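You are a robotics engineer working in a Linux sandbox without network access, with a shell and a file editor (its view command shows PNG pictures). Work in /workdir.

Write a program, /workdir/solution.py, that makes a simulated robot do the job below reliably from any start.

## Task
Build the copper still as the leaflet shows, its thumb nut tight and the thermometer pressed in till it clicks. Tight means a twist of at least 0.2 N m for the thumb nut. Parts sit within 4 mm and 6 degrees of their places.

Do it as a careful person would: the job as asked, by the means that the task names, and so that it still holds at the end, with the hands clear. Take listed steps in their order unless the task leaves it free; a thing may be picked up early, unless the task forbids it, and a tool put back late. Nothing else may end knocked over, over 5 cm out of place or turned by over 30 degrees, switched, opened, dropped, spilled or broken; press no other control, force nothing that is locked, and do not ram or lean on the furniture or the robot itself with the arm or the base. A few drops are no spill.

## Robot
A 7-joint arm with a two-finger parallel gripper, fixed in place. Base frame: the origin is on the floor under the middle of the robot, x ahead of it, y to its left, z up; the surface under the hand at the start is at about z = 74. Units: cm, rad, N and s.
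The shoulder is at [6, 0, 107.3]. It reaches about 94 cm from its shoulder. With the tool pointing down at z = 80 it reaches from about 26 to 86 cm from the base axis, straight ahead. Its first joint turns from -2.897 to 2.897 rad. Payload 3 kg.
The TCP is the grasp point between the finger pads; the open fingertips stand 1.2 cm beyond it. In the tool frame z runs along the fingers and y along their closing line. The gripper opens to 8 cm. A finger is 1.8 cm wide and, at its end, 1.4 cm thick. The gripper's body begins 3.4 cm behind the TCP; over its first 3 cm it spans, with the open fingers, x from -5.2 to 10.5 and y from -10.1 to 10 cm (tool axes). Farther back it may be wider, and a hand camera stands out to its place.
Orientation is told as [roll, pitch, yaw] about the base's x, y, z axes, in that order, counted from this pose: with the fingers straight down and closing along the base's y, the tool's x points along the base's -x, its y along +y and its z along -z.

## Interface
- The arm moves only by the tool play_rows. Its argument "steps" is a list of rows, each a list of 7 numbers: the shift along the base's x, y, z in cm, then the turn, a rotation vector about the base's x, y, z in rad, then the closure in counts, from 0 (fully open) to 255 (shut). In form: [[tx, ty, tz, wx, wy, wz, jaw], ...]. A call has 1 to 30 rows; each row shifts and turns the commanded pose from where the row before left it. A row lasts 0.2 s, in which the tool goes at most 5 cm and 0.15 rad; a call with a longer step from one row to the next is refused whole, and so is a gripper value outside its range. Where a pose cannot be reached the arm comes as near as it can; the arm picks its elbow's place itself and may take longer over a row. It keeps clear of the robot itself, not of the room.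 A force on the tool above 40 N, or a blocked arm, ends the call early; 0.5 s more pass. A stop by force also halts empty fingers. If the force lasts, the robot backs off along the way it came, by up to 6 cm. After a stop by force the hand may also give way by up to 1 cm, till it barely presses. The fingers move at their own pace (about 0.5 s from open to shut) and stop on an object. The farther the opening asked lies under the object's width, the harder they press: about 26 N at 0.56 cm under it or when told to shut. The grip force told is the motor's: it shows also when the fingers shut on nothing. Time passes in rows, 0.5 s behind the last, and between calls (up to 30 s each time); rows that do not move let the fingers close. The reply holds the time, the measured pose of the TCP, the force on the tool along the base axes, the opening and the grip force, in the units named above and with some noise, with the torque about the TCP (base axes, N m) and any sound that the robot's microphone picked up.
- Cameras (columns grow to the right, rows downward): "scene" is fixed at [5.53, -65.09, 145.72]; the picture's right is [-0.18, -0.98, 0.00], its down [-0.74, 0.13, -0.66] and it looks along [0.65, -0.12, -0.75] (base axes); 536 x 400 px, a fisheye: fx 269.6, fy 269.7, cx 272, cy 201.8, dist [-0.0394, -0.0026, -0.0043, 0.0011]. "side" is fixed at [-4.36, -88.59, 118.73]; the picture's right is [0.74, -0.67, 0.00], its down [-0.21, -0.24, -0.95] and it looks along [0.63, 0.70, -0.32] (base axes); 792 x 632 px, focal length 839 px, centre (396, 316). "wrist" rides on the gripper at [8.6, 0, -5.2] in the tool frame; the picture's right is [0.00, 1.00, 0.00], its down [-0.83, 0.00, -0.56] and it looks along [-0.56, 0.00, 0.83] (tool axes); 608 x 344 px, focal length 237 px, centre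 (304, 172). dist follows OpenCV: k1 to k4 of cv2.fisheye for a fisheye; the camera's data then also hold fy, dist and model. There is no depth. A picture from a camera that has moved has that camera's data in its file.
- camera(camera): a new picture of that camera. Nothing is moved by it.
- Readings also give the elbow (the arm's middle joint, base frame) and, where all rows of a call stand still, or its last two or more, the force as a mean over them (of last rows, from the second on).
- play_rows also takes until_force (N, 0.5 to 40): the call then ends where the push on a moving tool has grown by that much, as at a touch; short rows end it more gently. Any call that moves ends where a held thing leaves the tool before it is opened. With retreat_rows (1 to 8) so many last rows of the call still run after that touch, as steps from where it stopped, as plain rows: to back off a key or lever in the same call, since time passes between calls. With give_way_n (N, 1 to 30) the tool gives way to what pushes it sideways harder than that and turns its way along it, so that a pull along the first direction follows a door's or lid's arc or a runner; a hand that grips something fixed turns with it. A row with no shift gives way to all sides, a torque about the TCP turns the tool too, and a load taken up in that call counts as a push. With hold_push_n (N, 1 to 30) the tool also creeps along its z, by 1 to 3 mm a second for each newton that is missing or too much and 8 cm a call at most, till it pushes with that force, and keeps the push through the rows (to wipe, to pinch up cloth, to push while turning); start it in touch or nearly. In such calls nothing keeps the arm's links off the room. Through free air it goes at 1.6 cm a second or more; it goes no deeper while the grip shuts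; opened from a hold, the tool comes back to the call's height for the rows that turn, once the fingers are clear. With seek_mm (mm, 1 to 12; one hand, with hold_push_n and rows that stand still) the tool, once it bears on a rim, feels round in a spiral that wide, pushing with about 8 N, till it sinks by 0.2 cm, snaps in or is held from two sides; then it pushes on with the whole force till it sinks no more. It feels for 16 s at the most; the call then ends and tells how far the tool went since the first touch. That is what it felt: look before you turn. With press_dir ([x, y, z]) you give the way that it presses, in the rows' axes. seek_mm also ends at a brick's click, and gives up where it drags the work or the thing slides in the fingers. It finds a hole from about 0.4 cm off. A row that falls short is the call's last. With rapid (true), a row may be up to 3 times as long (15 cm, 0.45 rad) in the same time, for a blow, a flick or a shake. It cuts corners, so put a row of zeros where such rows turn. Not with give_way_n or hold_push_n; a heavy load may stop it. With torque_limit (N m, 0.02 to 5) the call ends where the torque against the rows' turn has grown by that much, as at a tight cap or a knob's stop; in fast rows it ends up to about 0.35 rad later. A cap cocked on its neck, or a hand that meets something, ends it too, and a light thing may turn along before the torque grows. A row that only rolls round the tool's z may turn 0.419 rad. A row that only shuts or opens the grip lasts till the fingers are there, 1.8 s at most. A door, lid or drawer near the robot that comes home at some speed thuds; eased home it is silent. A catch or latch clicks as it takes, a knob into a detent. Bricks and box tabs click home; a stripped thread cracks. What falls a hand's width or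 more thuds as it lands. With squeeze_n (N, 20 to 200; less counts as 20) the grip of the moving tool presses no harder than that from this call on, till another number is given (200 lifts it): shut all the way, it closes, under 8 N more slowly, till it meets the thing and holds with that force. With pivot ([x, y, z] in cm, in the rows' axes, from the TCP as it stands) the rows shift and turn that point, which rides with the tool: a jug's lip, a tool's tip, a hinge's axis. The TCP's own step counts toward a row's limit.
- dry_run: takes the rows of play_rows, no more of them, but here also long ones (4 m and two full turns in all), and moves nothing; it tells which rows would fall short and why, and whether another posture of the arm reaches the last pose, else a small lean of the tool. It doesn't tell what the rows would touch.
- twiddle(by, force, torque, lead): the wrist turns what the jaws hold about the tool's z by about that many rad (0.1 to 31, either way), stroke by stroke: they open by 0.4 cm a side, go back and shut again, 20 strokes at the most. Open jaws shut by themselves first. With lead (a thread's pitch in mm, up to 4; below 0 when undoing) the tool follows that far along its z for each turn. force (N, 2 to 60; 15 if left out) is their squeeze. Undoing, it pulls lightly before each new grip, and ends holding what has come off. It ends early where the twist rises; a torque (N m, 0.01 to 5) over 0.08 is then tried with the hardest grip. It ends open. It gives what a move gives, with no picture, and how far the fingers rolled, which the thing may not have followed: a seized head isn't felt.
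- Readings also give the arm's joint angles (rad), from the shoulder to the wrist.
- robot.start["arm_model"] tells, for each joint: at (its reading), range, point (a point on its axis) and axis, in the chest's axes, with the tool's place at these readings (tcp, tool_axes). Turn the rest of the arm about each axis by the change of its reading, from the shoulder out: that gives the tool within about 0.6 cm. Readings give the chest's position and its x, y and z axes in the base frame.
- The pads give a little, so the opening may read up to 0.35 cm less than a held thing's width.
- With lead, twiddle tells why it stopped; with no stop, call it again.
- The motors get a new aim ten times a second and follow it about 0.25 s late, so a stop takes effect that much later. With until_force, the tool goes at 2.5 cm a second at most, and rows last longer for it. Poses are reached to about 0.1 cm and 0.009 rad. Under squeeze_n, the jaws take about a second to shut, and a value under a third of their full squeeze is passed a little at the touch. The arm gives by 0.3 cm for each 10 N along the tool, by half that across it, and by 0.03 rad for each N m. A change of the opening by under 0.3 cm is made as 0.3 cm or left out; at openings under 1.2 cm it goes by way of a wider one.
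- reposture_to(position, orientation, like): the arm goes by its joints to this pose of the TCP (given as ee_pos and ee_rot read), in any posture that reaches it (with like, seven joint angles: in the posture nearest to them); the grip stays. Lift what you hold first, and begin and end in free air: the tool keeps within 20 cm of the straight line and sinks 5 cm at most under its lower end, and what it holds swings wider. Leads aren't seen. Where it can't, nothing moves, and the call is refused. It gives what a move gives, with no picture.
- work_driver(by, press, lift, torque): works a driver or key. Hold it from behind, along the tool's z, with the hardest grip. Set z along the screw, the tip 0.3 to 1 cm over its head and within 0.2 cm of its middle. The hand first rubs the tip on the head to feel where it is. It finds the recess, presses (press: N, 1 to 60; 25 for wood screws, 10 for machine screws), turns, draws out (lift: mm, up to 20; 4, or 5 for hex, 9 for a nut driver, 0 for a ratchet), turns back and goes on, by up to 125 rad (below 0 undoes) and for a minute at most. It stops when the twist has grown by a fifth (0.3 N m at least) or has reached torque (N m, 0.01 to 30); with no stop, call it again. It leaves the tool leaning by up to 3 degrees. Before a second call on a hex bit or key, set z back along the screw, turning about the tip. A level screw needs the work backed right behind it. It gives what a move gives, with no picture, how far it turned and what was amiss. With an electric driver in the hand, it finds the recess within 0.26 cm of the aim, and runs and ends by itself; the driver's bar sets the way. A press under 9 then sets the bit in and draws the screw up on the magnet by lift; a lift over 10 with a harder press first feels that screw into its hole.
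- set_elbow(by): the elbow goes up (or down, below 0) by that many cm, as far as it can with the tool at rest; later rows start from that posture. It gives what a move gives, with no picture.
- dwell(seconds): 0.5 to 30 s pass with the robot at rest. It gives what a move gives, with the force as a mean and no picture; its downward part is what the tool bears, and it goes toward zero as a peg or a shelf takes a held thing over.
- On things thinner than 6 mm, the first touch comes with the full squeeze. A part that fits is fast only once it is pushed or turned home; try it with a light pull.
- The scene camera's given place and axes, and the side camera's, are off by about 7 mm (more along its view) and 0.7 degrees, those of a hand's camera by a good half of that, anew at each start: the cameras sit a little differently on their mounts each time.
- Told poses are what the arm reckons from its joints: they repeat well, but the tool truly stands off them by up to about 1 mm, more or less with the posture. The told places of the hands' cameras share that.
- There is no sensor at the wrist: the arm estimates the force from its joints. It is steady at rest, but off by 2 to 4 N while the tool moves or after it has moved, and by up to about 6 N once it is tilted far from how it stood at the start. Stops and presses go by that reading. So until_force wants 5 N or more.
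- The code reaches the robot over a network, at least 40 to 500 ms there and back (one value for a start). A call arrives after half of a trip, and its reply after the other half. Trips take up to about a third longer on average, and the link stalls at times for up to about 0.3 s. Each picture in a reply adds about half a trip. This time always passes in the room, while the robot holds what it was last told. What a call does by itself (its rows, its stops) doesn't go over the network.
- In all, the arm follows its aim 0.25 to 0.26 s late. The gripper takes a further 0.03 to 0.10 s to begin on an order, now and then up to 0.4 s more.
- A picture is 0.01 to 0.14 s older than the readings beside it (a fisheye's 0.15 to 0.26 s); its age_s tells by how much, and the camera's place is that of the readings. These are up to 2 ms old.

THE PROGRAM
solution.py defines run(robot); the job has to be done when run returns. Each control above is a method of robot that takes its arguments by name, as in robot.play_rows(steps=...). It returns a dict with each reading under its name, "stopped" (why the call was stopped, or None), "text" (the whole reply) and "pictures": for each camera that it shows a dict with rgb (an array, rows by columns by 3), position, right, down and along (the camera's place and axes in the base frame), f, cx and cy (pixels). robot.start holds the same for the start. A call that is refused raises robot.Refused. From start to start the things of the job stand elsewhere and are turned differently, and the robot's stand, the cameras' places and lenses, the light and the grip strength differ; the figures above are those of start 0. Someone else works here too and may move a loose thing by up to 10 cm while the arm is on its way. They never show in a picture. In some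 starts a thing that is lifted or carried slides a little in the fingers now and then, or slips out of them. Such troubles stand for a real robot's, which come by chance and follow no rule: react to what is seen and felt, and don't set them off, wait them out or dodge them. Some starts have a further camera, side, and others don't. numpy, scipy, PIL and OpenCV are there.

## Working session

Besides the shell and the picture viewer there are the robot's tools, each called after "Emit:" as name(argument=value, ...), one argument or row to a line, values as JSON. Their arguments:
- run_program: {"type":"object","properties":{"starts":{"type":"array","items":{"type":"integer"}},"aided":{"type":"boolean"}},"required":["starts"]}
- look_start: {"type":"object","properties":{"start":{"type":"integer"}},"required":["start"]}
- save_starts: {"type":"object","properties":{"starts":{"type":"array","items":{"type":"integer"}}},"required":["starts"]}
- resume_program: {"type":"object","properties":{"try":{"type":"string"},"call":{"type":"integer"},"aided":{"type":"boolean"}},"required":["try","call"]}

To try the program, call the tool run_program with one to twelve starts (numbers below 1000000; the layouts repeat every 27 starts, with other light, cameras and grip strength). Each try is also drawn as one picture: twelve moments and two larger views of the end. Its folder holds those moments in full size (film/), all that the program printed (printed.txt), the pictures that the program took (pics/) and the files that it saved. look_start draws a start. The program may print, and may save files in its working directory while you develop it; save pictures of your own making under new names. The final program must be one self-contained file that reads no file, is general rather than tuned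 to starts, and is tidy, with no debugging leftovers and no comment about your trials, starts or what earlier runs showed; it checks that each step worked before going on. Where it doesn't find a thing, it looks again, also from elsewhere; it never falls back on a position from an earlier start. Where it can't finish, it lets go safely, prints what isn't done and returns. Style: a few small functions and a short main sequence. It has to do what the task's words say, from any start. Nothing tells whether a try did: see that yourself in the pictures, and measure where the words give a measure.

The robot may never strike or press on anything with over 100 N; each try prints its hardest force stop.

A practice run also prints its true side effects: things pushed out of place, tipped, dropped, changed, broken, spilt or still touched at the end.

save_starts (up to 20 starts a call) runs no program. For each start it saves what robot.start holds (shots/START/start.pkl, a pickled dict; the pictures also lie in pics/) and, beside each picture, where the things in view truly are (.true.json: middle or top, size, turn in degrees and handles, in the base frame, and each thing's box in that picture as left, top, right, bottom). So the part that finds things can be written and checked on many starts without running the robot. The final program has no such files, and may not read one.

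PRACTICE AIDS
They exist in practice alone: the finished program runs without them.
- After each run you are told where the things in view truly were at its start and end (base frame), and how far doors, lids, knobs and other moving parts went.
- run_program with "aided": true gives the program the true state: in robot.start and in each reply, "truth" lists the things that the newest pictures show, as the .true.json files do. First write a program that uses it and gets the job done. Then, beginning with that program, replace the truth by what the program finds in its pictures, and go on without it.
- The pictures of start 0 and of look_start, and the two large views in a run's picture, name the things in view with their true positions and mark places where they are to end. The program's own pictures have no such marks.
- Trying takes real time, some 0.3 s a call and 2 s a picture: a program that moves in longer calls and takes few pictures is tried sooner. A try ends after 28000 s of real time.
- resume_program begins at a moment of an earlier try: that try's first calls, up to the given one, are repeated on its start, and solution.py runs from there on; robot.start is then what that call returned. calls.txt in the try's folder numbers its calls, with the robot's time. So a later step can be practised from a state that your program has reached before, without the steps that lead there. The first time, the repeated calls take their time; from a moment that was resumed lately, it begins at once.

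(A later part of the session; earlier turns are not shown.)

```bash
cd /workdir && ls -la . src dev && wc -l src/*.py && cat src/a_geom.py
```

```text
.:
total 72
drwxr-xr-x  8 agent agent  4096 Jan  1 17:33 .
drwxr-xr-x 22 root  root   4096 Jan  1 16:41 ..
drwxr-xr-x  3 agent agent  4096 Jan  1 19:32 dev
drwxr-xr-x  2 agent agent  4096 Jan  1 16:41 pics
drwxr-xr-x 36 agent agent  4096 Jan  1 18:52 runs
drwxr-xr-x 42 agent agent  4096 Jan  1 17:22 shots
-rw-r--r--  1 agent agent 36883 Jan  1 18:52 solution.py
drwxr-xr-x  2 agent agent  4096 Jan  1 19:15 src
drwxr-xr-x  3 agent agent  4096 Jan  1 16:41 start0

dev:
total 268
drwxr-xr-x 3 agent agent   4096 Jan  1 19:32 .
drwxr-xr-x 8 agent agent   4096 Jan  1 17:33 ..
-rw-r--r-- 1 agent agent 107710 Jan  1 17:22 allT.pkl
-rw-r--r-- 1 agent agent    190 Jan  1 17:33 base.py
-rw-r--r-- 1 agent agent   1239 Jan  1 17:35 calbase.py
-rw-r--r-- 1 agent agent    979 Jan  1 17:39 calbase2.py
-rw-r--r-- 1 agent agent   1477 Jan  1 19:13 cols.py
-rw-r--r-- 1 agent agent    506 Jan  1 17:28 crops.py
-rw-r--r-- 1 agent agent   1893 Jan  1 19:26 data.py
-rw-r--r-- 1 agent agent   1493 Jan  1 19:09 fit2.py
-rw-r--r-- 1 agent agent   2309 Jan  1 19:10 fit3.py
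-rw-r--r-- 1 agent agent   1691 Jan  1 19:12 fit4.py
-rw-r--r-- 1 agent agent    787 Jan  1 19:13 fit5.py
-rw-r--r-- 1 agent agent   1378 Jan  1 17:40 fitparts.py
-rw-r--r-- 1 agent agent   1179 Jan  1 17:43 handchk.py
-rw-r--r-- 1 agent agent   3404 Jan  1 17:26 lib0.py
-rw-r--r-- 1 agent agent    412 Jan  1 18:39 mk.py
-rw-r--r-- 1 agent agent    792 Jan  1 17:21 mont.py
-rw-r--r-- 1 agent agent    762 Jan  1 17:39 mounts.pkl
-rw-r--r-- 1 agent agent   3524 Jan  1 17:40 parts0.py
-rw-r--r-- 1 agent agent   1297 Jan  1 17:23 plot.py
-rw-r--r-- 1 agent agent   1817 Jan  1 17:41 rect.py
-rw-r--r-- 1 agent agent    620 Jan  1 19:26 rep.py
-rw-r--r-- 1 agent agent   2912 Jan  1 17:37 sfit.py
-rw-r--r-- 1 agent agent   3135 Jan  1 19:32 sfit2.py
-rw-r--r-- 1 agent agent    375 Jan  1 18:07 show.py
-rw-r--r-- 1 agent agent    502 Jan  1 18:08 spy.py
-rw-r--r-- 1 agent agent    487 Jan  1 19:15 t_base.py
-rw-r--r-- 1 agent agent    673 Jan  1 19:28 t_bias.py
-rw-r--r-- 1 agent agent    501 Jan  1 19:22 t_cal.py
-rw-r--r-- 1 agent agent   1524 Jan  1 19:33 t_close.py
-rw-r--r-- 1 agent agent    686 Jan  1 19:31 t_out.py
-rw-r--r-- 1 agent agent   1170 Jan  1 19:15 t_parts.py
-rw-r--r-- 1 agent agent    998 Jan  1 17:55 t_plan.py
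-rw-r--r-- 1 agent agent   1024 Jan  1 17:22 tab.py
-rw-r--r-- 1 agent agent    647 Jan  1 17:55 truth.py
drwxr-xr-x 2 agent agent   4096 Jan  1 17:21 v
-rw-r--r-- 1 agent agent   2993 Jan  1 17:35 view0.py
-rw-r--r-- 1 agent agent   2311 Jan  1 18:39 x1.py
-rw-r--r-- 1 agent agent   3826 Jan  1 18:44 x2.py
-rw-r--r-- 1 agent agent   1787 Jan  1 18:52 x3.py

src:
total 60
drwxr-xr-x 2 agent agent  4096 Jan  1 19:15 .
drwxr-xr-x 8 agent agent  4096 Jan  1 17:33 ..
-rw-r--r-- 1 agent agent 10166 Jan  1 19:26 a_geom.py
-rw-r--r-- 1 agent agent  5323 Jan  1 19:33 b_kit.py
-rw-r--r-- 1 agent agent 15258 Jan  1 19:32 c_view.py
-rw-r--r-- 1 agent agent 10928 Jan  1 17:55 d_plan.py
-rw-r--r-- 1 agent agent  2472 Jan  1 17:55 e_arm.py
  233 src/a_geom.py
   93 src/b_kit.py
  278 src/c_view.py
  210 src/d_plan.py
   58 src/e_arm.py
  872 total
"""Builds the copper still as its leaflet shows. Lengths are in cm, angles in rad, forces in N."""
from dataclasses import dataclass
from functools import cached_property
from itertools import product

import cv2
import numpy as np
from scipy import ndimage
from scipy.linalg import block_diag
from scipy.spatial.transform import Rotation

UP = np.array([0.0, 0.0, 1.0])


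# ------------------------------------------------------------------ geometry

def unit(v):
    v = np.asarray(v, float)
    return v / (np.linalg.norm(v, axis=-1, keepdims=True) + 1e-12)


def rot(vector):
    return cv2.Rodrigues(np.asarray(vector, float))[0]


def rotvec(matrix):
    return Rotation.from_matrix(matrix).as_rotvec()


def pose(position=(0, 0, 0), turn=(0, 0, 0)):
    """A 4 x 4 pose from a position and a rotation (vector or matrix)."""
    result = np.eye(4)
    result[:3, :3] = turn if np.ndim(turn) == 2 else rot(turn)
    result[:3, 3] = position
    return result


def inverse(frame):
    return pose(-frame[:3, :3].T @ frame[:3, 3], frame[:3, :3].T)


def carry(frame, points):
    return np.asarray(points, float) @ frame[:3, :3].T + frame[:3, 3]


def shifted(frame, by):
    return pose(frame[:3, 3] + by, frame[:3, :3])


def turned(frame, vector, about=None):
    """The pose turned by a rotation vector (base axes) about a point, by default its origin."""
    about = frame[:3, 3] if about is None else np.asarray(about)
    return pose(about, vector) @ shifted(frame, -about)


def yaw_of(frame):
    return np.arctan2(frame[1, 0], frame[0, 0])


def tilt_of(frame):
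    return np.arccos(np.clip(frame[2, 2], -1, 1))


def heading(angle):
    return np.stack([np.cos(angle), np.sin(angle), np.zeros_like(angle)], -1)


def wrapped(angle):
    return (angle + np.pi) % (2 * np.pi) - np.pi


def grid(*axes):
    return np.stack(np.meshgrid(*axes, indexing="ij"), -1).reshape(-1, len(axes))


def along(a, b, spacing):
    """Evenly spread points between a and b, without the ends."""
    a, b = np.asarray(a, float), np.asarray(b, float)
    count = max(1, int(round(np.linalg.norm(b - a) / spacing)))
    return a + (np.arange(count)[:, None] + 0.5) / count * (b - a)


# ------------------------------------------------------------------ solids
# Each solid tells its signed distance from points, and its edges (points, tangents) for an eye.

class Lathe:
    """A closed (radius, height) outline, anticlockwise, turned about an upright axis.
    A third number marks a corner that shows as a circle."""
    CELL = 0.04

    def __init__(self, outline, at=(0, 0)):
        self.at = np.array([*at, 0.0])
        self.marked = [len(corner) > 2 for corner in outline]
        self.outline = np.array([corner[:2] for corner in outline], float)
        radius, (low, high) = self.outline[:, 0].max(), np.sort(self.outline[:, 1])[[0, -1]]
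        self.bounds = self.at + [[-radius, -radius, low], [radius, radius, high]]
        self.origin = np.array([0, low - 1])
        filled = np.zeros((int((high - low + 2) / self.CELL), int((radius + 1) / self.CELL)), np.uint8)
        cv2.fillPoly(filled, [np.int32(np.round((self.outline - self.origin) / self.CELL * 16))], 1, shift=4)
        inside, outside = (ndimage.distance_transform_edt(cells) for cells in (filled, 1 - filled))
        self.field = (outside - inside + filled) * self.CELL

    def distance(self, points):
        points = points - self.at
        cell = np.stack([points[..., 2] - self.origin[1], np.hypot(points[..., 0], points[..., 1])], -1) / self.CELL
        index = np.clip(np.rint(cell), 0, np.array(self.field.shape) - 1).astype(int)
        near, beyond = self.field[index[..., 0], index[..., 1]], np.abs(cell - index) * self.CELL
        return near + np.where(near > 0.5, np.hypot(beyond[..., 0], beyond[..., 1]), 0)

    def edges(self, eye, spacing):
        eye = eye - self.at
        reach, bearing = np.hypot(eye[0], eye[1]) + 1e-6, np.arctan2(eye[1], eye[0])
        corners = self.outline
        steps = np.roll(corners, -1, 0) - corners
        normals = unit(steps[:, ::-1] * [1, -1])
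        level = normals[:, 0] * corners[:, 0] + normals[:, 1] * (corners[:, 1] - eye[2])
        for i, (radius, height) in enumerate(corners):
            if radius > 0:
                angles = along([0], [2 * np.pi], min(0.4, spacing / radius))[:, 0]
                facing = [normals[k, 0] * reach * np.cos(angles) > level[k] for k in (i - 1, i)]
                angles = bearing + angles[self.marked[i] | (facing[0] != facing[1])]
                yield self.at + radius * heading(angles) + height * UP, heading(angles + np.pi / 2)
            if abs(level[i]) < normals[i, 0] * reach:
                for sign in (-1, 1):
                    plane = np.stack([heading(bearing + sign * np.arccos(level[i] / normals[i, 0] / reach)), UP])
                    points = along(corners[i], corners[i] + steps[i], spacing) @ plane
                    yield self.at + points, np.tile(unit(steps[i]) @ plane, (len(points), 1))


class Block:
    """A box between two corners; its lowest edges are left out where they lie in shadow."""

    def __init__(self, low, high, foot=False):
        self.foot, self.bounds = foot, np.array([low, high], float)

    def distance(self, points):
        beyond = np.maximum(self.bounds[0] - points, points - self.bounds[1])
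        return np.linalg.norm(np.maximum(beyond, 0), axis=-1) + np.minimum(beyond.max(-1), 0)

    def edges(self, eye, spacing):
        for axis, corner in product(range(3), product((0, 1), repeat=3)):
            if corner[axis] == 0 and (axis == 2 or corner[2] or self.foot):
                start = self.bounds[corner, range(3)]
                step = np.eye(3)[axis] * (self.bounds[1] - self.bounds[0])
                points = along(start, start + step, spacing)
                yield points, np.tile(unit(step), (len(points), 1))


class Pipe:
    """A round tube along a path."""

    def __init__(self, radius, path):
        self.radius, self.path = radius, np.array(path, float)
        self.bounds = np.array([self.path.min(0) - radius, self.path.max(0) + radius])

    def distance(self, points):
        gaps = []
        for a, b in zip(self.path, self.path[1:]):
            share = np.clip((points - a) @ (b - a) / np.sum((b - a) ** 2), 0, 1)
            gaps.append(np.linalg.norm(points - a - share[..., None] * (b - a), axis=-1))
        return np.min(gaps, 0) - self.radius

    def edges(self, eye, spacing):
        for a, b in zip(self.path, self.path[1:]):
            points = along(a, b, spacing)
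            side = self.radius * unit(np.cross(b - a, eye - a))
            yield np.vstack([points + side, points - side]), np.tile(unit(b - a), (2 * len(points), 1))


class Shape:
    """A rigid thing made of solids, the most telling one first, with the rims (x, y, z, radius) of its holes."""

    def __init__(self, *solids, rims=(), spacing=0.25):
        self.solids, self.rims, self.spacing = solids, rims, spacing
        corners = np.vstack([solid.bounds for solid in solids])
        self.bounds = np.array([corners.min(0), corners.max(0)])
        self.middle = self.bounds.mean(0)
        self.radius = np.linalg.norm(self.bounds[1] - self.middle)
        self.aspects = {}

    @cached_property
    def cloud(self):
        """Points spread over the surface."""
        step = 2.2 * self.spacing
        points = grid(*(np.arange(low - step / 2, high + step, step) for low, high in self.bounds.T))
        points = points[np.abs(self.distance(points) - 0.3 * step) < 0.6 * step]
        slope = unit(np.stack([self.distance(points + e) - self.distance(points - e) for e in 0.1 * np.eye(3)], 1))
        return np.float32(points - slope * self.distance(points)[:, None])

    @cached_property
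    def probes(self):
        """A dozen points far apart on the first solid, at which colours are sampled."""
        points = self.cloud[self.solids[0].distance(self.cloud) < 0.1]
        chosen = [points[0]]
        for _ in range(12):
            chosen.append(points[np.linalg.norm(points[:, None] - chosen, axis=-1).min(1).argmax()])
        return np.array(chosen[1:])

    def distance(self, points):
        return np.min([solid.distance(points) for solid in self.solids], 0)

    def hides(self, points, eye, depth=-0.02):
        """Whether the way from each point to the eye leads through this shape."""
        rays = unit(eye - points)
        nearest = np.sum((self.middle - points) * rays, 1)
        close = np.linalg.norm(points + rays * nearest[:, None] - self.middle, axis=1) < self.radius
        active, gone = np.flatnonzero(close), np.maximum(nearest - self.radius, 0.08)
        end = np.minimum(nearest + self.radius, np.linalg.norm(eye - points, axis=1))
        hidden = np.zeros(len(points), bool)
        while len(active):
            gap = self.distance(points[active] + rays[active] * gone[active, None])
            hidden[active] = gap < depth
            gone[active] += np.maximum(0.7 * (gap - depth), 0.1)
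            active = active[~hidden[active] & (gone[active] < end[active])]
        return hidden

    def edges(self, eye):
        """Points and tangents of the edges that show from the eye, all in the shape's own axes."""
        found = [edge for solid in self.solids for edge in solid.edges(eye, self.spacing)]
        for *centre, radius in self.rims:
            angles = along([0], [2 * np.pi], min(0.4, self.spacing / radius))[:, 0]
            found.append((centre + radius * heading(angles), heading(angles + np.pi / 2)))
        points, tangents = (np.vstack(column) for column in zip(*found))
        shown = ~self.hides(points, eye)
        return points[shown], tangents[shown]

    def aspect(self, way):
        """A thinned set of edges as seen from afar along a direction given in whole numbers."""
        if way not in self.aspects:
            points, tangents = self.edges(self.middle + 30 * unit(way))
            chosen = np.linspace(0, len(points) - 1, int(30 + 4 * self.radius)).astype(int)
            self.aspects[way] = np.float32([points[chosen], points[chosen] + 0.1 * tangents[chosen]])
        return self.aspects[way]
```

```bash
cd /workdir && cat src/b_kit.py
```

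```text
# ------------------------------------------------------------------ the kit

TABLE = 74.0


@dataclass
class Part:
    """A part's shape (origin under its foot), its seat in the axes of what it sits on, and where it is held."""
    shape: Shape
    colours: str
    on: str = None
    seat: tuple = (0, 0, 0)
    depth: float = 0.0          # how far it goes down into or over its seat
    grip: tuple = (0, 0, 0)
    width: float = 0.0
    round: bool = True


def spigot(x):
    return Lathe([(0, 0), (.4, 0), (.6, .4), (.6, 1.1), (1.03, 1.1), (1.03, 1.65), (0, 1.65)], (x, 0))


KIT = {
    "base": Part(Shape(
        Block([-14, -7.5, 0], [14, 7.5, 1.72]), Block([5.93, 2.67, 1.7], [8.07, 6.74, 11.22]),
        Lathe([(2.13, 1.72), (3.64, 1.72), (3.64, 2.22, 1), (2.13, 2.22, 1)], (-7, -1.2)),
        Lathe([(1.7, 1.72), (2.29, 1.72), (2.29, 2.77, 1), (1.7, 2.77, 1)], (7, -1.2)),
        Lathe([(0, 11.2), (.29, 11.2), (.29, 13.12), (0, 13.12)], (7, 3.8)),
        Lathe([(0, 11.2), (.23, 11.2), (.23, 12.32), (0, 12.32)], (7, 6)), spacing=0.3), "dark", round=False),
    "board": Part(Shape(
        Block([-10.5, -7.5, 0], [10.5, 7.5, .8]), Block([-10, -6.75, .8], [0, -.75, 3.4]),
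        Block([-9.4, 2.8, .8], [9.4, 6.35, 2.75]), Block([3.4, -6.85, .8], [9.6, -6.1, 2]),
        Block([3.4, 1.2, .8], [9.6, 1.9, 2]),
        rims=[(-7.2, -3.75, 3.4, 1.68), (-7, 4.55, 2.75, .6), (7, 4.55, 2.75, .6)], spacing=0.3), "wood", round=False),
    "leaflet": Part(Shape(
        Block([10.6, 2.4, 0], [19.7, 7.3, .02]), Block([-21, .35, -.3], [21, 30.8, 0]), spacing=0.6),
        "dark", round=False),
    "burner": Part(Shape(Lathe([
        (0, 0), (1.8, 0), (1.96, .15), (1.96, 2.1), (1.8, 2.33), (.83, 2.62), (.83, 2.87, 1), (.39, 2.9), (.39, 3.35),
        (.28, 3.35), (.28, 3.72), (0, 3.72)])),
        "brass", "base", (-7, -1.2, 1.8), 0.5, (0, 0, 2.05), 3.95),
    "stove": Part(Shape(
        Lathe([(3.38, 3.9), (4.24, 3.88), (4.15, 5), (3.4, 4.94)]),
        Lathe([(3.9, 0), (4.18, 0), (4.24, 1.22), (3.77, 1.21)])),
        "dark", "base", (-7, -1.2, 1.8), 3.5, (0, 3.8, 4.6), 0.85),
    "pot": Part(Shape(Lathe([
        (0, 0), (3.23, 0), (4.39, 1), (4.83, 2), (4.94, 3), (4.72, 4), (3.93, 5), (3.06, 5.8), (2.38, 6.2),
        (2.44, 7.1), (2.81, 7.24), (2.88, 7.5, 1), (2.07, 7.5, 1), (2.05, 1), (0, 1)])),
        "copper", "stove", (0, 0, 4.4), 0.6, (0, 0, 7.5), 5.7),
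    "seal": Part(Shape(Lathe([(1.84, 0), (2, 0), (2, .9), (2.83, .9), (2.83, 1.4, 1), (1.79, 1.38, 1)])),
        "pale", "pot", (0, 0, 6.7), 0.8, (0, 2.3, 1.75), 1.05),
    "column": Part(Shape(Lathe([
        (1.4, 0), (1.65, 0), (1.65, 1), (2.56, 1.2), (2.61, 5.5), (2.77, 5.53), (2.78, 5.96), (2.37, 6, 1),
        (2.3, 1.4), (1.4, 1.2)])),
        "copper", "seal", (0, 0, .2), 1.2, (0, 0, 5.6), 5.55),
    "basket": Part(Shape(
        Lathe([(0, 2.6), (2.07, 2.6), (2.07, 2.95, 1), (0, 2.9)]),
        Lathe([(0, 0), (2.18, 0), (2.2, 2.8), (.3, 2.8), (.3, 4.85), (.68, 4.85), (.68, 6.2), (0, 6.2)])),
        "purple pale", "column", (0, 0, 1.6), 4.4, (0, 0, 6.0), 1.35),
    "head": Part(Shape(Lathe([
        (0, 0), (2.08, 0), (2.22, .9), (2.77, 1.2), (3.5, 2.1), (3.66, 2.9), (3.37, 3.8), (2.42, 4.8), (1.25, 5.6),
        (1.08, 6), (1.09, 7.8, 1), (.73, 7.8, 1), (.65, 6), (0, 6)])),
        "copper", "column", (0, 0, 4.8), 3.0, (0, 0, 7.2), 2.15),
    "bottle": Part(Shape(Lathe([
        (0, 0), (1.33, 0), (1.54, .2), (1.59, 5.16), (1.33, 5.83), (.98, 6.2), (.87, 7.9), (.63, 7.9, 1), (0, 7.6)])),
        "amber", "base", (7, -1.2, 1.8), 1.1, (0, 0, 7.5), 1.8),
    "bracket": Part(Shape(Block([-2.4, -5.4, 0], [2.4, 5.4, .8], True),
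                          rims=[(0, -2.75, .8, 1.65), (0, 2.25, .8, .32), (0, 4.45, .8, .32)]),
        "pale", "base", (7, 1.55, 11.3), 1.8, (0, 0, .7), 4.8, False),
    "nut": Part(Shape(Lathe([(.3, 0), (.8, 0), (.8, .4), (1.33, .4), (1.33, 1.6, 1), (.3, 1.6, 1)])),
        "brass", "base", (7, 3.8, 12.1), 1.1, (0, 0, 1.55), 2.65),
    "jacket": Part(Shape(Lathe([
        (0, 0), (.35, 0), (.35, 1.4), (1.6, 1.4), (1.6, 2.4), (2.76, 2.29), (2.79, 11.3), (2.92, 11.4),
        (2.92, 11.77), (2.57, 11.8, 1), (2.5, 2.8), (0, 2.8)])),
        "copper", "bracket", (0, -2.75, -1.4), 2.2, (0, 0, 11.4), 5.85),
    "coil": Part(Shape(
        Lathe([(0, 0), (2.25, 0), (2.4, .35), (2.18, .5), (2.18, 7.3), (0, 7.3)]),
        Lathe([(2.14, 7.9), (2.41, 7.9), (2.41, 8.4), (2.14, 8.4)]),
        Lathe([(0, 11.15), (1.07, 11.15), (1.1, 13.1), (.85, 13.1), (.65, 12.98, 1), (.6, 11.5), (0, 11.5)])),
        "copper brass", "jacket", (0, 0, 2.7), 9.1, (0, 0, 12.3), 2.15),
    "neck": Part(Shape(
        Pipe(.55, [(-7, 0, 2.9), (-4, 0, 4.4), (4.4, 0, 4.4), (6.2, 0, 4.1), (6.9, 0, 3.3), (7, 0, 1.6)]),
        Lathe([(0, 1.65), (.78, 1.65), (.78, 5.4, 1), (.33, 5.4, 1), (.3, 4), (0, 4)], (-7, 0)),
        spigot(-7), spigot(7)),
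        "copper brass", "head", (7, 0, 6.5), 1.3, (0, 0, 4.4), 1.1, False),
    "thermometer": Part(Shape(Lathe([(0, 0), (.25, 0), (.25, 1.8), (1.58, 1.8), (1.57, 3, 1), (0, 3)])),
        "pale", "neck", (-7, 0, 4.2), 1.2, (0, 0, 2.9), 3.15),
}
STEPS = [name for name, part in KIT.items() if part.on]
ON_BOARD = {"bracket": (6.5, -2.4, 2), "thermometer": (-1.6, -4.8, 2.2), "jacket": (-7.2, -3.75, 1),
            "neck": (0, 4.55, 1.65)}
```

```bash
cd /workdir && cat src/c_view.py
```

```text
# ------------------------------------------------------------------ pictures

COLOURS = {  # ranges of log(red / green), log(green / blue) and log(brightness), the table counting as white
    "copper": [(.33, 1.5), (.15, .9), (-2.5, 1)], "brass": [(.03, .32), (.45, 1.5), (-1.5, 1)],
    "wood": [(.1, .3), (.18, .45), (-1.6, .5)], "amber": [(.12, .7), (.05, .45), (-2, -.3)],
    "purple": [(0, .3), (-.8, -.15), (-2, 0)], "dark": [(-.1, .08), (-.15, .05), (-3, -.55)],
    "pale": [(-.06, .08), (-.08, .08), (-.8, 1)]}


@dataclass
class Optics:
    """What all pictures share: the table's colour, and how the camera truly sits against its told pose."""
    white: np.ndarray
    mount: np.ndarray


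class View:
    """A picture from the wrist camera."""

    def __init__(self, picture, tool, opening, optics):
        self.tool, self.opening, self.optics = tool, opening, optics
        self.image = cv2.GaussianBlur(np.float32(picture["rgb"]), (0, 0), 0.5)
        axes = Rotation.from_matrix(np.column_stack([picture[key] for key in ("right", "down", "along")]))
        self.told = pose(picture["position"], axes.as_matrix())
        self.focal, self.centre = picture["f"], np.float32([picture["cx"], picture["cy"]]) - 0.5

    @property
    def camera(self):
        return self.told @ pose(self.optics.mount[:3], self.optics.mount[3:])

    def pixels(self, local):
        return self.centre + self.focal * local[..., :2] / np.maximum(local[..., 2:], 0.5)

    def project(self, points):
        return self.pixels(carry(inverse(self.camera), points))

    @staticmethod
    def lookup(layer, pixels):
        x, y = (np.clip(pixels[..., k] + 0.5, 0, layer.shape[1 - k] - 1).astype(np.int32) for k in (0, 1))
        return layer[y, x]

    @cached_property
    def hand(self):
        boxes = fingers(self.opening + 0.3) + np.float32([[-.15, 0, 0], [.15, .15, .2]])
        return Shape(*(Block(*np.sort(box * [1, side, 1], 0)) for box in boxes for side in (1, -1)))

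    @cached_property
    def clear(self):
        """1 where neither the fingers nor the picture's border are in the way."""
        mask = np.pad(np.ones(np.array(self.image.shape[:2]) - 4, np.uint8), 2)
        for block in self.hand.solids:
            corners = self.project(carry(self.tool, grid(*block.bounds.T)))
            cv2.fillConvexPoly(mask, cv2.convexHull(np.int32(corners)), 0)
        return cv2.erode(mask, np.ones((3, 3)))

    @cached_property
    def grain(self):
        """The edges as complex numbers: up to 1 in size, at twice the angle of the edge's normal."""
        level = np.log(self.image + 30)
        slopes = cv2.Sobel(level, -1, 1, 0, scale=1 / 8) + 1j * cv2.Sobel(level, -1, 0, 1, scale=1 / 8)
        tensor = ndimage.gaussian_filter((slopes ** 2).mean(-1), 1.0)
        return np.complex64(tensor / (np.abs(tensor) + 0.015 ** 2))

    def likeness(self, colours):
        """1 at and next to the pixels that have one of these colours; pale counts only near an edge."""
        red, green, blue = level = np.log((self.image + 8) / (self.optics.white + 8)).transpose(2, 0, 1)
        features, found = np.dstack([red - green, green - blue, level.max(0)]), 0
        for colour in colours.split():
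            mask = cv2.inRange(features, *np.transpose(COLOURS[colour])) > 0
            if colour == "pale":
                mask &= ndimage.maximum_filter(np.abs(self.grain), 9) > 0.7
            found = found | mask
        return ndimage.maximum_filter(np.uint8(found), 5) * self.clear

    def outline(self, name, place, others):
        """The part's edge points that show, with their pixels and their normals in the picture."""
        eye = self.camera[:3, 3]
        points, tangents = KIT[name].shape.edges(carry(inverse(place), eye))
        points, tangents = carry(place, points), tangents @ place[:3, :3].T
        pixels = self.project(points)
        steps = self.project(points + 0.01 * tangents) - pixels
        shown = np.all(np.abs(pixels - self.centre) < self.centre - 3, 1)
        shown &= np.abs(np.sum(unit(points - eye) * tangents, 1)) < 0.95
        for shape, frame in [(self.hand, self.tool), *((KIT[other].shape, frame) for other, frame in others.items())]:
            back = inverse(frame)
            shown[shown] = ~shape.hides(carry(back, points[shown]), carry(back, eye))
        return points[shown], pixels[shown], unit(steps[shown])[:, ::-1] * [1, -1]

    def match(self, pixels, normals, reach):
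        """For each point the offset along its normal to the likeliest edge within reach, and that edge's contrast."""
        offsets = np.arange(-reach - 1, reach + 1.01, 0.25)
        lines = pixels[:, None] + offsets[:, None] * normals[:, None]
        profiles = np.mean([cv2.remap(self.image, np.float32(lines + k * normals[:, None, ::-1] * [1, -1]), None,
                                      cv2.INTER_CUBIC, borderMode=cv2.BORDER_REPLICATE) for k in (-1, 0, 1)], 0)
        steps = np.linalg.norm(profiles[:, 4:] - profiles[:, :-4], axis=-1)
        before, here, after, offsets = steps[:, :-2], steps[:, 1:-1], steps[:, 2:], offsets[3:-3]
        contrast = (here > before) * (here >= after) * here / (profiles[:, 3:-3].mean(-1) + 30)
        best = np.arange(len(pixels)), np.argmax(np.minimum(contrast, 0.6) * np.exp(-1.4 * (offsets / reach) ** 2), 1)
        finer = 0.125 * (before - after)[best] / np.minimum((before - 2 * here + after)[best], -1e-6)
        return offsets[best[1]] + np.clip(finer, -0.25, 0.25), contrast[best]


# ------------------------------------------------------------------ finding things

LEVEL = np.diag([1, 1, 0, 0, 0, .1])
FREE = np.diag([1, 1, .5, .1, .1, .1])


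def fit(name, place, views, others, slack, reaches=(.6, .5, .4, .3, .2, .15), mount_slack=np.zeros((6, 6))):
    """Draws a part's edges onto the pictures' edges, looking for them within each reach (cm) in turn. The columns
    of slack are the shifts and turns that it may make. With mount slack the camera's seat is fitted too."""
    start, optics = place, views[0].optics
    middle, spread = carry(place, KIT[name].shape.middle), block_diag(slack, mount_slack)
    state, mount = np.zeros(12), optics.mount
    for reach in reaches:
        normal, right = np.eye(12), -state
        for view in views:
            points, pixels, normals = view.outline(name, place, others)
            if len(points) < 5:
                continue
            local = carry(inverse(view.camera), points)
            width = max(1.5, reach * view.focal / local[:, 2].mean())
            offsets, contrast = view.match(pixels, normals, width)
            pull = np.c_[normals, -np.sum(normals * local[:, :2], 1) / local[:, 2]] * view.focal / local[:, 2:]
            push = pull @ view.camera[:3, :3].T
            rows = np.c_[push, np.cross(points - middle, push), -pull, -np.cross(local, pull)] @ spread
            weights = np.minimum(contrast / 0.12, 1) ** 2 / (1 + (offsets / (0.35 * width)) ** 2) ** 2
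            weights *= 0.08 / np.maximum(0.5, 0.05 * view.focal / local[:, 2]) ** 2
            normal += rows.T @ (rows * weights[:, None])
            right += rows.T @ (weights * offsets)
        state = state + np.linalg.solve(normal, right)
        change = spread @ state
        place, optics.mount = shifted(turned(start, change[3:6], middle), change[:3]), mount + change[6:]
    return place


def support(name, place, views, others):
    """The share of a part's edges that the pictures bear out, and the length of edge (cm) they could show."""
    shape, votes = KIT[name].shape, [np.zeros(0)]
    for view in views:
        points, pixels, normals = view.outline(name, place, others)
        if len(points):
            width = max(1.0, 0.1 * view.focal / np.linalg.norm(points.mean(0) - view.camera[:3, 3]))
            offsets, contrast = view.match(pixels, normals, 1.5 * width)
            aligned = (view.lookup(view.grain, pixels) * (normals @ [1, -1j]) ** 2).real
            votes.append((np.abs(offsets) < width) * np.clip(contrast / 0.04, 0, 1) * np.clip(2 * aligned, 0, 1))
    votes = np.concatenate(votes)
    return votes.sum() / (len(votes) + 5), len(votes) * shape.spacing


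def edge_scores(shape, frames, views):
    """A quick measure, for many poses at once, of how well the edges agree."""
    total, count = np.zeros(len(frames)), np.zeros(len(frames))
    for view in views:
        local, grain = np.float32(inverse(view.camera) @ frames), view.grain * view.clear
        middles = local[:, :3, :3] @ np.float32(shape.middle) + local[:, :3, 3]
        ahead = np.flatnonzero(np.all(np.abs(middles[:, :2]) < middles[:, 2:] * view.centre / view.focal
                                      + shape.radius, 1))
        ways = np.rint(-4 * unit((middles[ahead, None] @ local[ahead, :3, :3])[:, 0])).astype(int)
        keys = ways @ [81, 9, 1]
        for key, first in zip(*np.unique(keys, return_index=True)):
            group = ahead[keys == key]
            starts, ends = (view.pixels(points @ local[group, :3, :3].transpose(0, 2, 1) + local[group, None, :3, 3])
                            for points in shape.aspect(tuple(ways[first])))
            tangents = (ends - starts) @ np.complex64([1, -1j])
            total[group] -= (view.lookup(grain, starts) * tangents / (tangents.conj() + 1e-6)).real.mean(1)
            count[group] += view.lookup(view.clear, starts).mean(1)
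    return total / (count + 0.3)


def best_fit(name, frames, views, others, slack=None, tries=4):
    """Fits the most promising of many poses, and gives the best one's support and pose.
    Unless a slack is given, an upright pose stays level where tilting it gains nothing."""
    shape, found = KIT[name].shape, [(0.0, None)]
    scores = edge_scores(shape, frames, views)
    marks = frames[:, :3, :3] @ (shape.middle + np.array([[0, 0, 0], [0, 0, 2], [3, 0, 0]])).T + frames[:, :3, 3:]
    marks = marks[..., :3 - KIT[name].round]
    while tries and len(frames) and scores.max() > 0.1:
        index = scores.argmax()
        scores[np.abs(marks - marks[index]).max((1, 2)) < 0.45] = 0
        if slack is None and overlaps(name, frames[index], others):
            continue
        tries -= 1
        for freedom in [slack] if slack is not None else [FREE] if tilt_of(frames[index]) > 0.01 else [LEVEL, FREE]:
            place = fit(name, frames[index], views, others, freedom)
            found.append((support(name, place, views, others)[0] - 0.04 * (freedom is FREE), place))
    return max(found, key=lambda entry: entry[0])


def nearby(name, place, slack, *ranges):
    """Poses round a place: a grid over the columns of a slack, with a range of multiples for each."""
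    middle = carry(place, KIT[name].shape.middle)
    changes = grid(*ranges) @ slack.T
    frames = np.tile(np.eye(4), (len(changes), 1, 1))
    frames[:, :3, :3], frames[:, :3, 3] = Rotation.from_rotvec(changes[:, 3:]).as_matrix(), middle + changes[:, :3]
    return frames @ shifted(place, -middle)


def span(extent, step):
    return np.arange(-round(extent / step), round(extent / step) + 1) * step


def refine(name, place, views, others, extent=0.8):
    """Support and pose of a part that still rests as it did, near its known place."""
    turns = [0] if KIT[name].round and tilt_of(place) < 0.2 else span(extent, 0.2)
    frames = nearby(name, place, LEVEL, span(extent, 0.2), span(extent, 0.2), [0], [0], [0], turns)
    return best_fit(name, frames, views, others, LEVEL, 2)


def in_hand(name, load, view, others):
    """Support and pose, in the tool's axes, of a held part. A slide or a swing between the pads is believed only
    if it explains the picture clearly better."""
    axes, place = block_diag(view.tool[:3, :3], view.tool[:3, :3]), view.tool @ load
    slide, swing = axes * [.1, .05, .1, 0, 0, 0], axes * [.1, .05, .1, .01, .02, .02]
    still, shifts = fit(name, place, [view], others, slide, (.3, .2, .15)), span(12, 1.5)
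    found = [(support(name, still, [view], others)[0], still)]
    for slack, turns in ((slide, [0]), (swing, span(16, 2))):
        found.append(best_fit(name, nearby(name, place, slack, shifts, [0], shifts, [0], turns, [0]),
                              [view], others, slack))
    strength, place = found[np.argmax([entry[0] for entry in found] - np.array([0, 0.08, 0.2]))]
    return strength, inverse(view.tool) @ place


def overlaps(name, place, others):
    """Whether a part at this place would stand in another thing."""
    shape = KIT[name].shape
    for other, frame in others.items():
        solid, relative = KIT[other].shape, inverse(frame) @ place
        if solid.distance(carry(relative, shape.middle)) < shape.radius:
            if np.mean(solid.distance(carry(relative, shape.cloud[::2])) < -0.25) > 0.12:
                return True
    return False


def resting(name, tilts):
    """The ways a part may rest with these tilts about its x, each turned all round, its middle over the origin."""
    shape, frames = KIT[name].shape, []
    for tilt in tilts:
        lying = pose(turn=(tilt, 0, 0))
        lying[:3, 3] = -np.r_[carry(lying, shape.middle)[:2], carry(lying, shape.cloud)[:, 2].min()]
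        lever = shape.radius * (abs(np.sin(tilt)) if KIT[name].round else 1)
        yaws = np.linspace(0, 2 * np.pi, int(6.5 * lever) + 1, endpoint=False)
        frames += [pose(turn=yaw * UP) @ lying for yaw in yaws]
    return np.array(frames)


def ground(points, places):
    """The height of what lies under these points: the table, or the plate of the base or the board."""
    height = np.full(len(points), TABLE)
    for name in {"base", "board"} & set(places):
        low, high = KIT[name].shape.solids[0].bounds
        local = carry(inverse(places[name]), points)[:, :2]
        height[np.all((local > low[:2]) & (local < high[:2]), 1)] += high[2]
    return height


def candidates(name, frames, views, others, centre, reach, cell=0.5):
    """Those of the resting poses, moved to any spot within reach of a centre, that have the part's colours."""
    part = KIT[name]
    probes = np.rint((part.shape.probes @ frames[:, :3, :3].transpose(0, 2, 1) + frames[:, None, :3, 3]) / cell)
    margin, steps = int(np.abs(probes[..., :2]).max()), int(reach / cell)
    axis = cell * np.arange(-steps - margin, steps + margin + 1)
    points = grid(centre[0] + axis, centre[1] + axis, [TABLE])
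    points[:, 2] = ground(points, others)
    maps, layers = [view.likeness(part.colours) for view in views], {}
    for level in np.unique(probes[..., 2]):
        pixels = [view.project(points + cell * level * UP) for view in views]
        alike = sum(view.lookup(layer, at) for view, layer, at in zip(views, maps, pixels))
        shown = sum(view.lookup(view.clear, at) for view, at in zip(views, pixels))
        layers[level] = np.float32((alike + 0.05) / (shown + 0.1)).reshape(len(axis), -1)
    spots, found = points.reshape(len(axis), -1, 3)[margin:-margin, margin:-margin], []
    for frame, offsets in zip(frames, probes.astype(int) + [margin, margin, 0]):
        share = np.mean([layers[z][x:x + len(spots), y:y + len(spots)] for x, y, z in offsets], 0)
        found.append(np.tile(frame, (np.sum(share > 0.68), 1, 1)))
        found[-1][:, :3, 3] += spots[share > 0.68]
    return np.concatenate(found)
```

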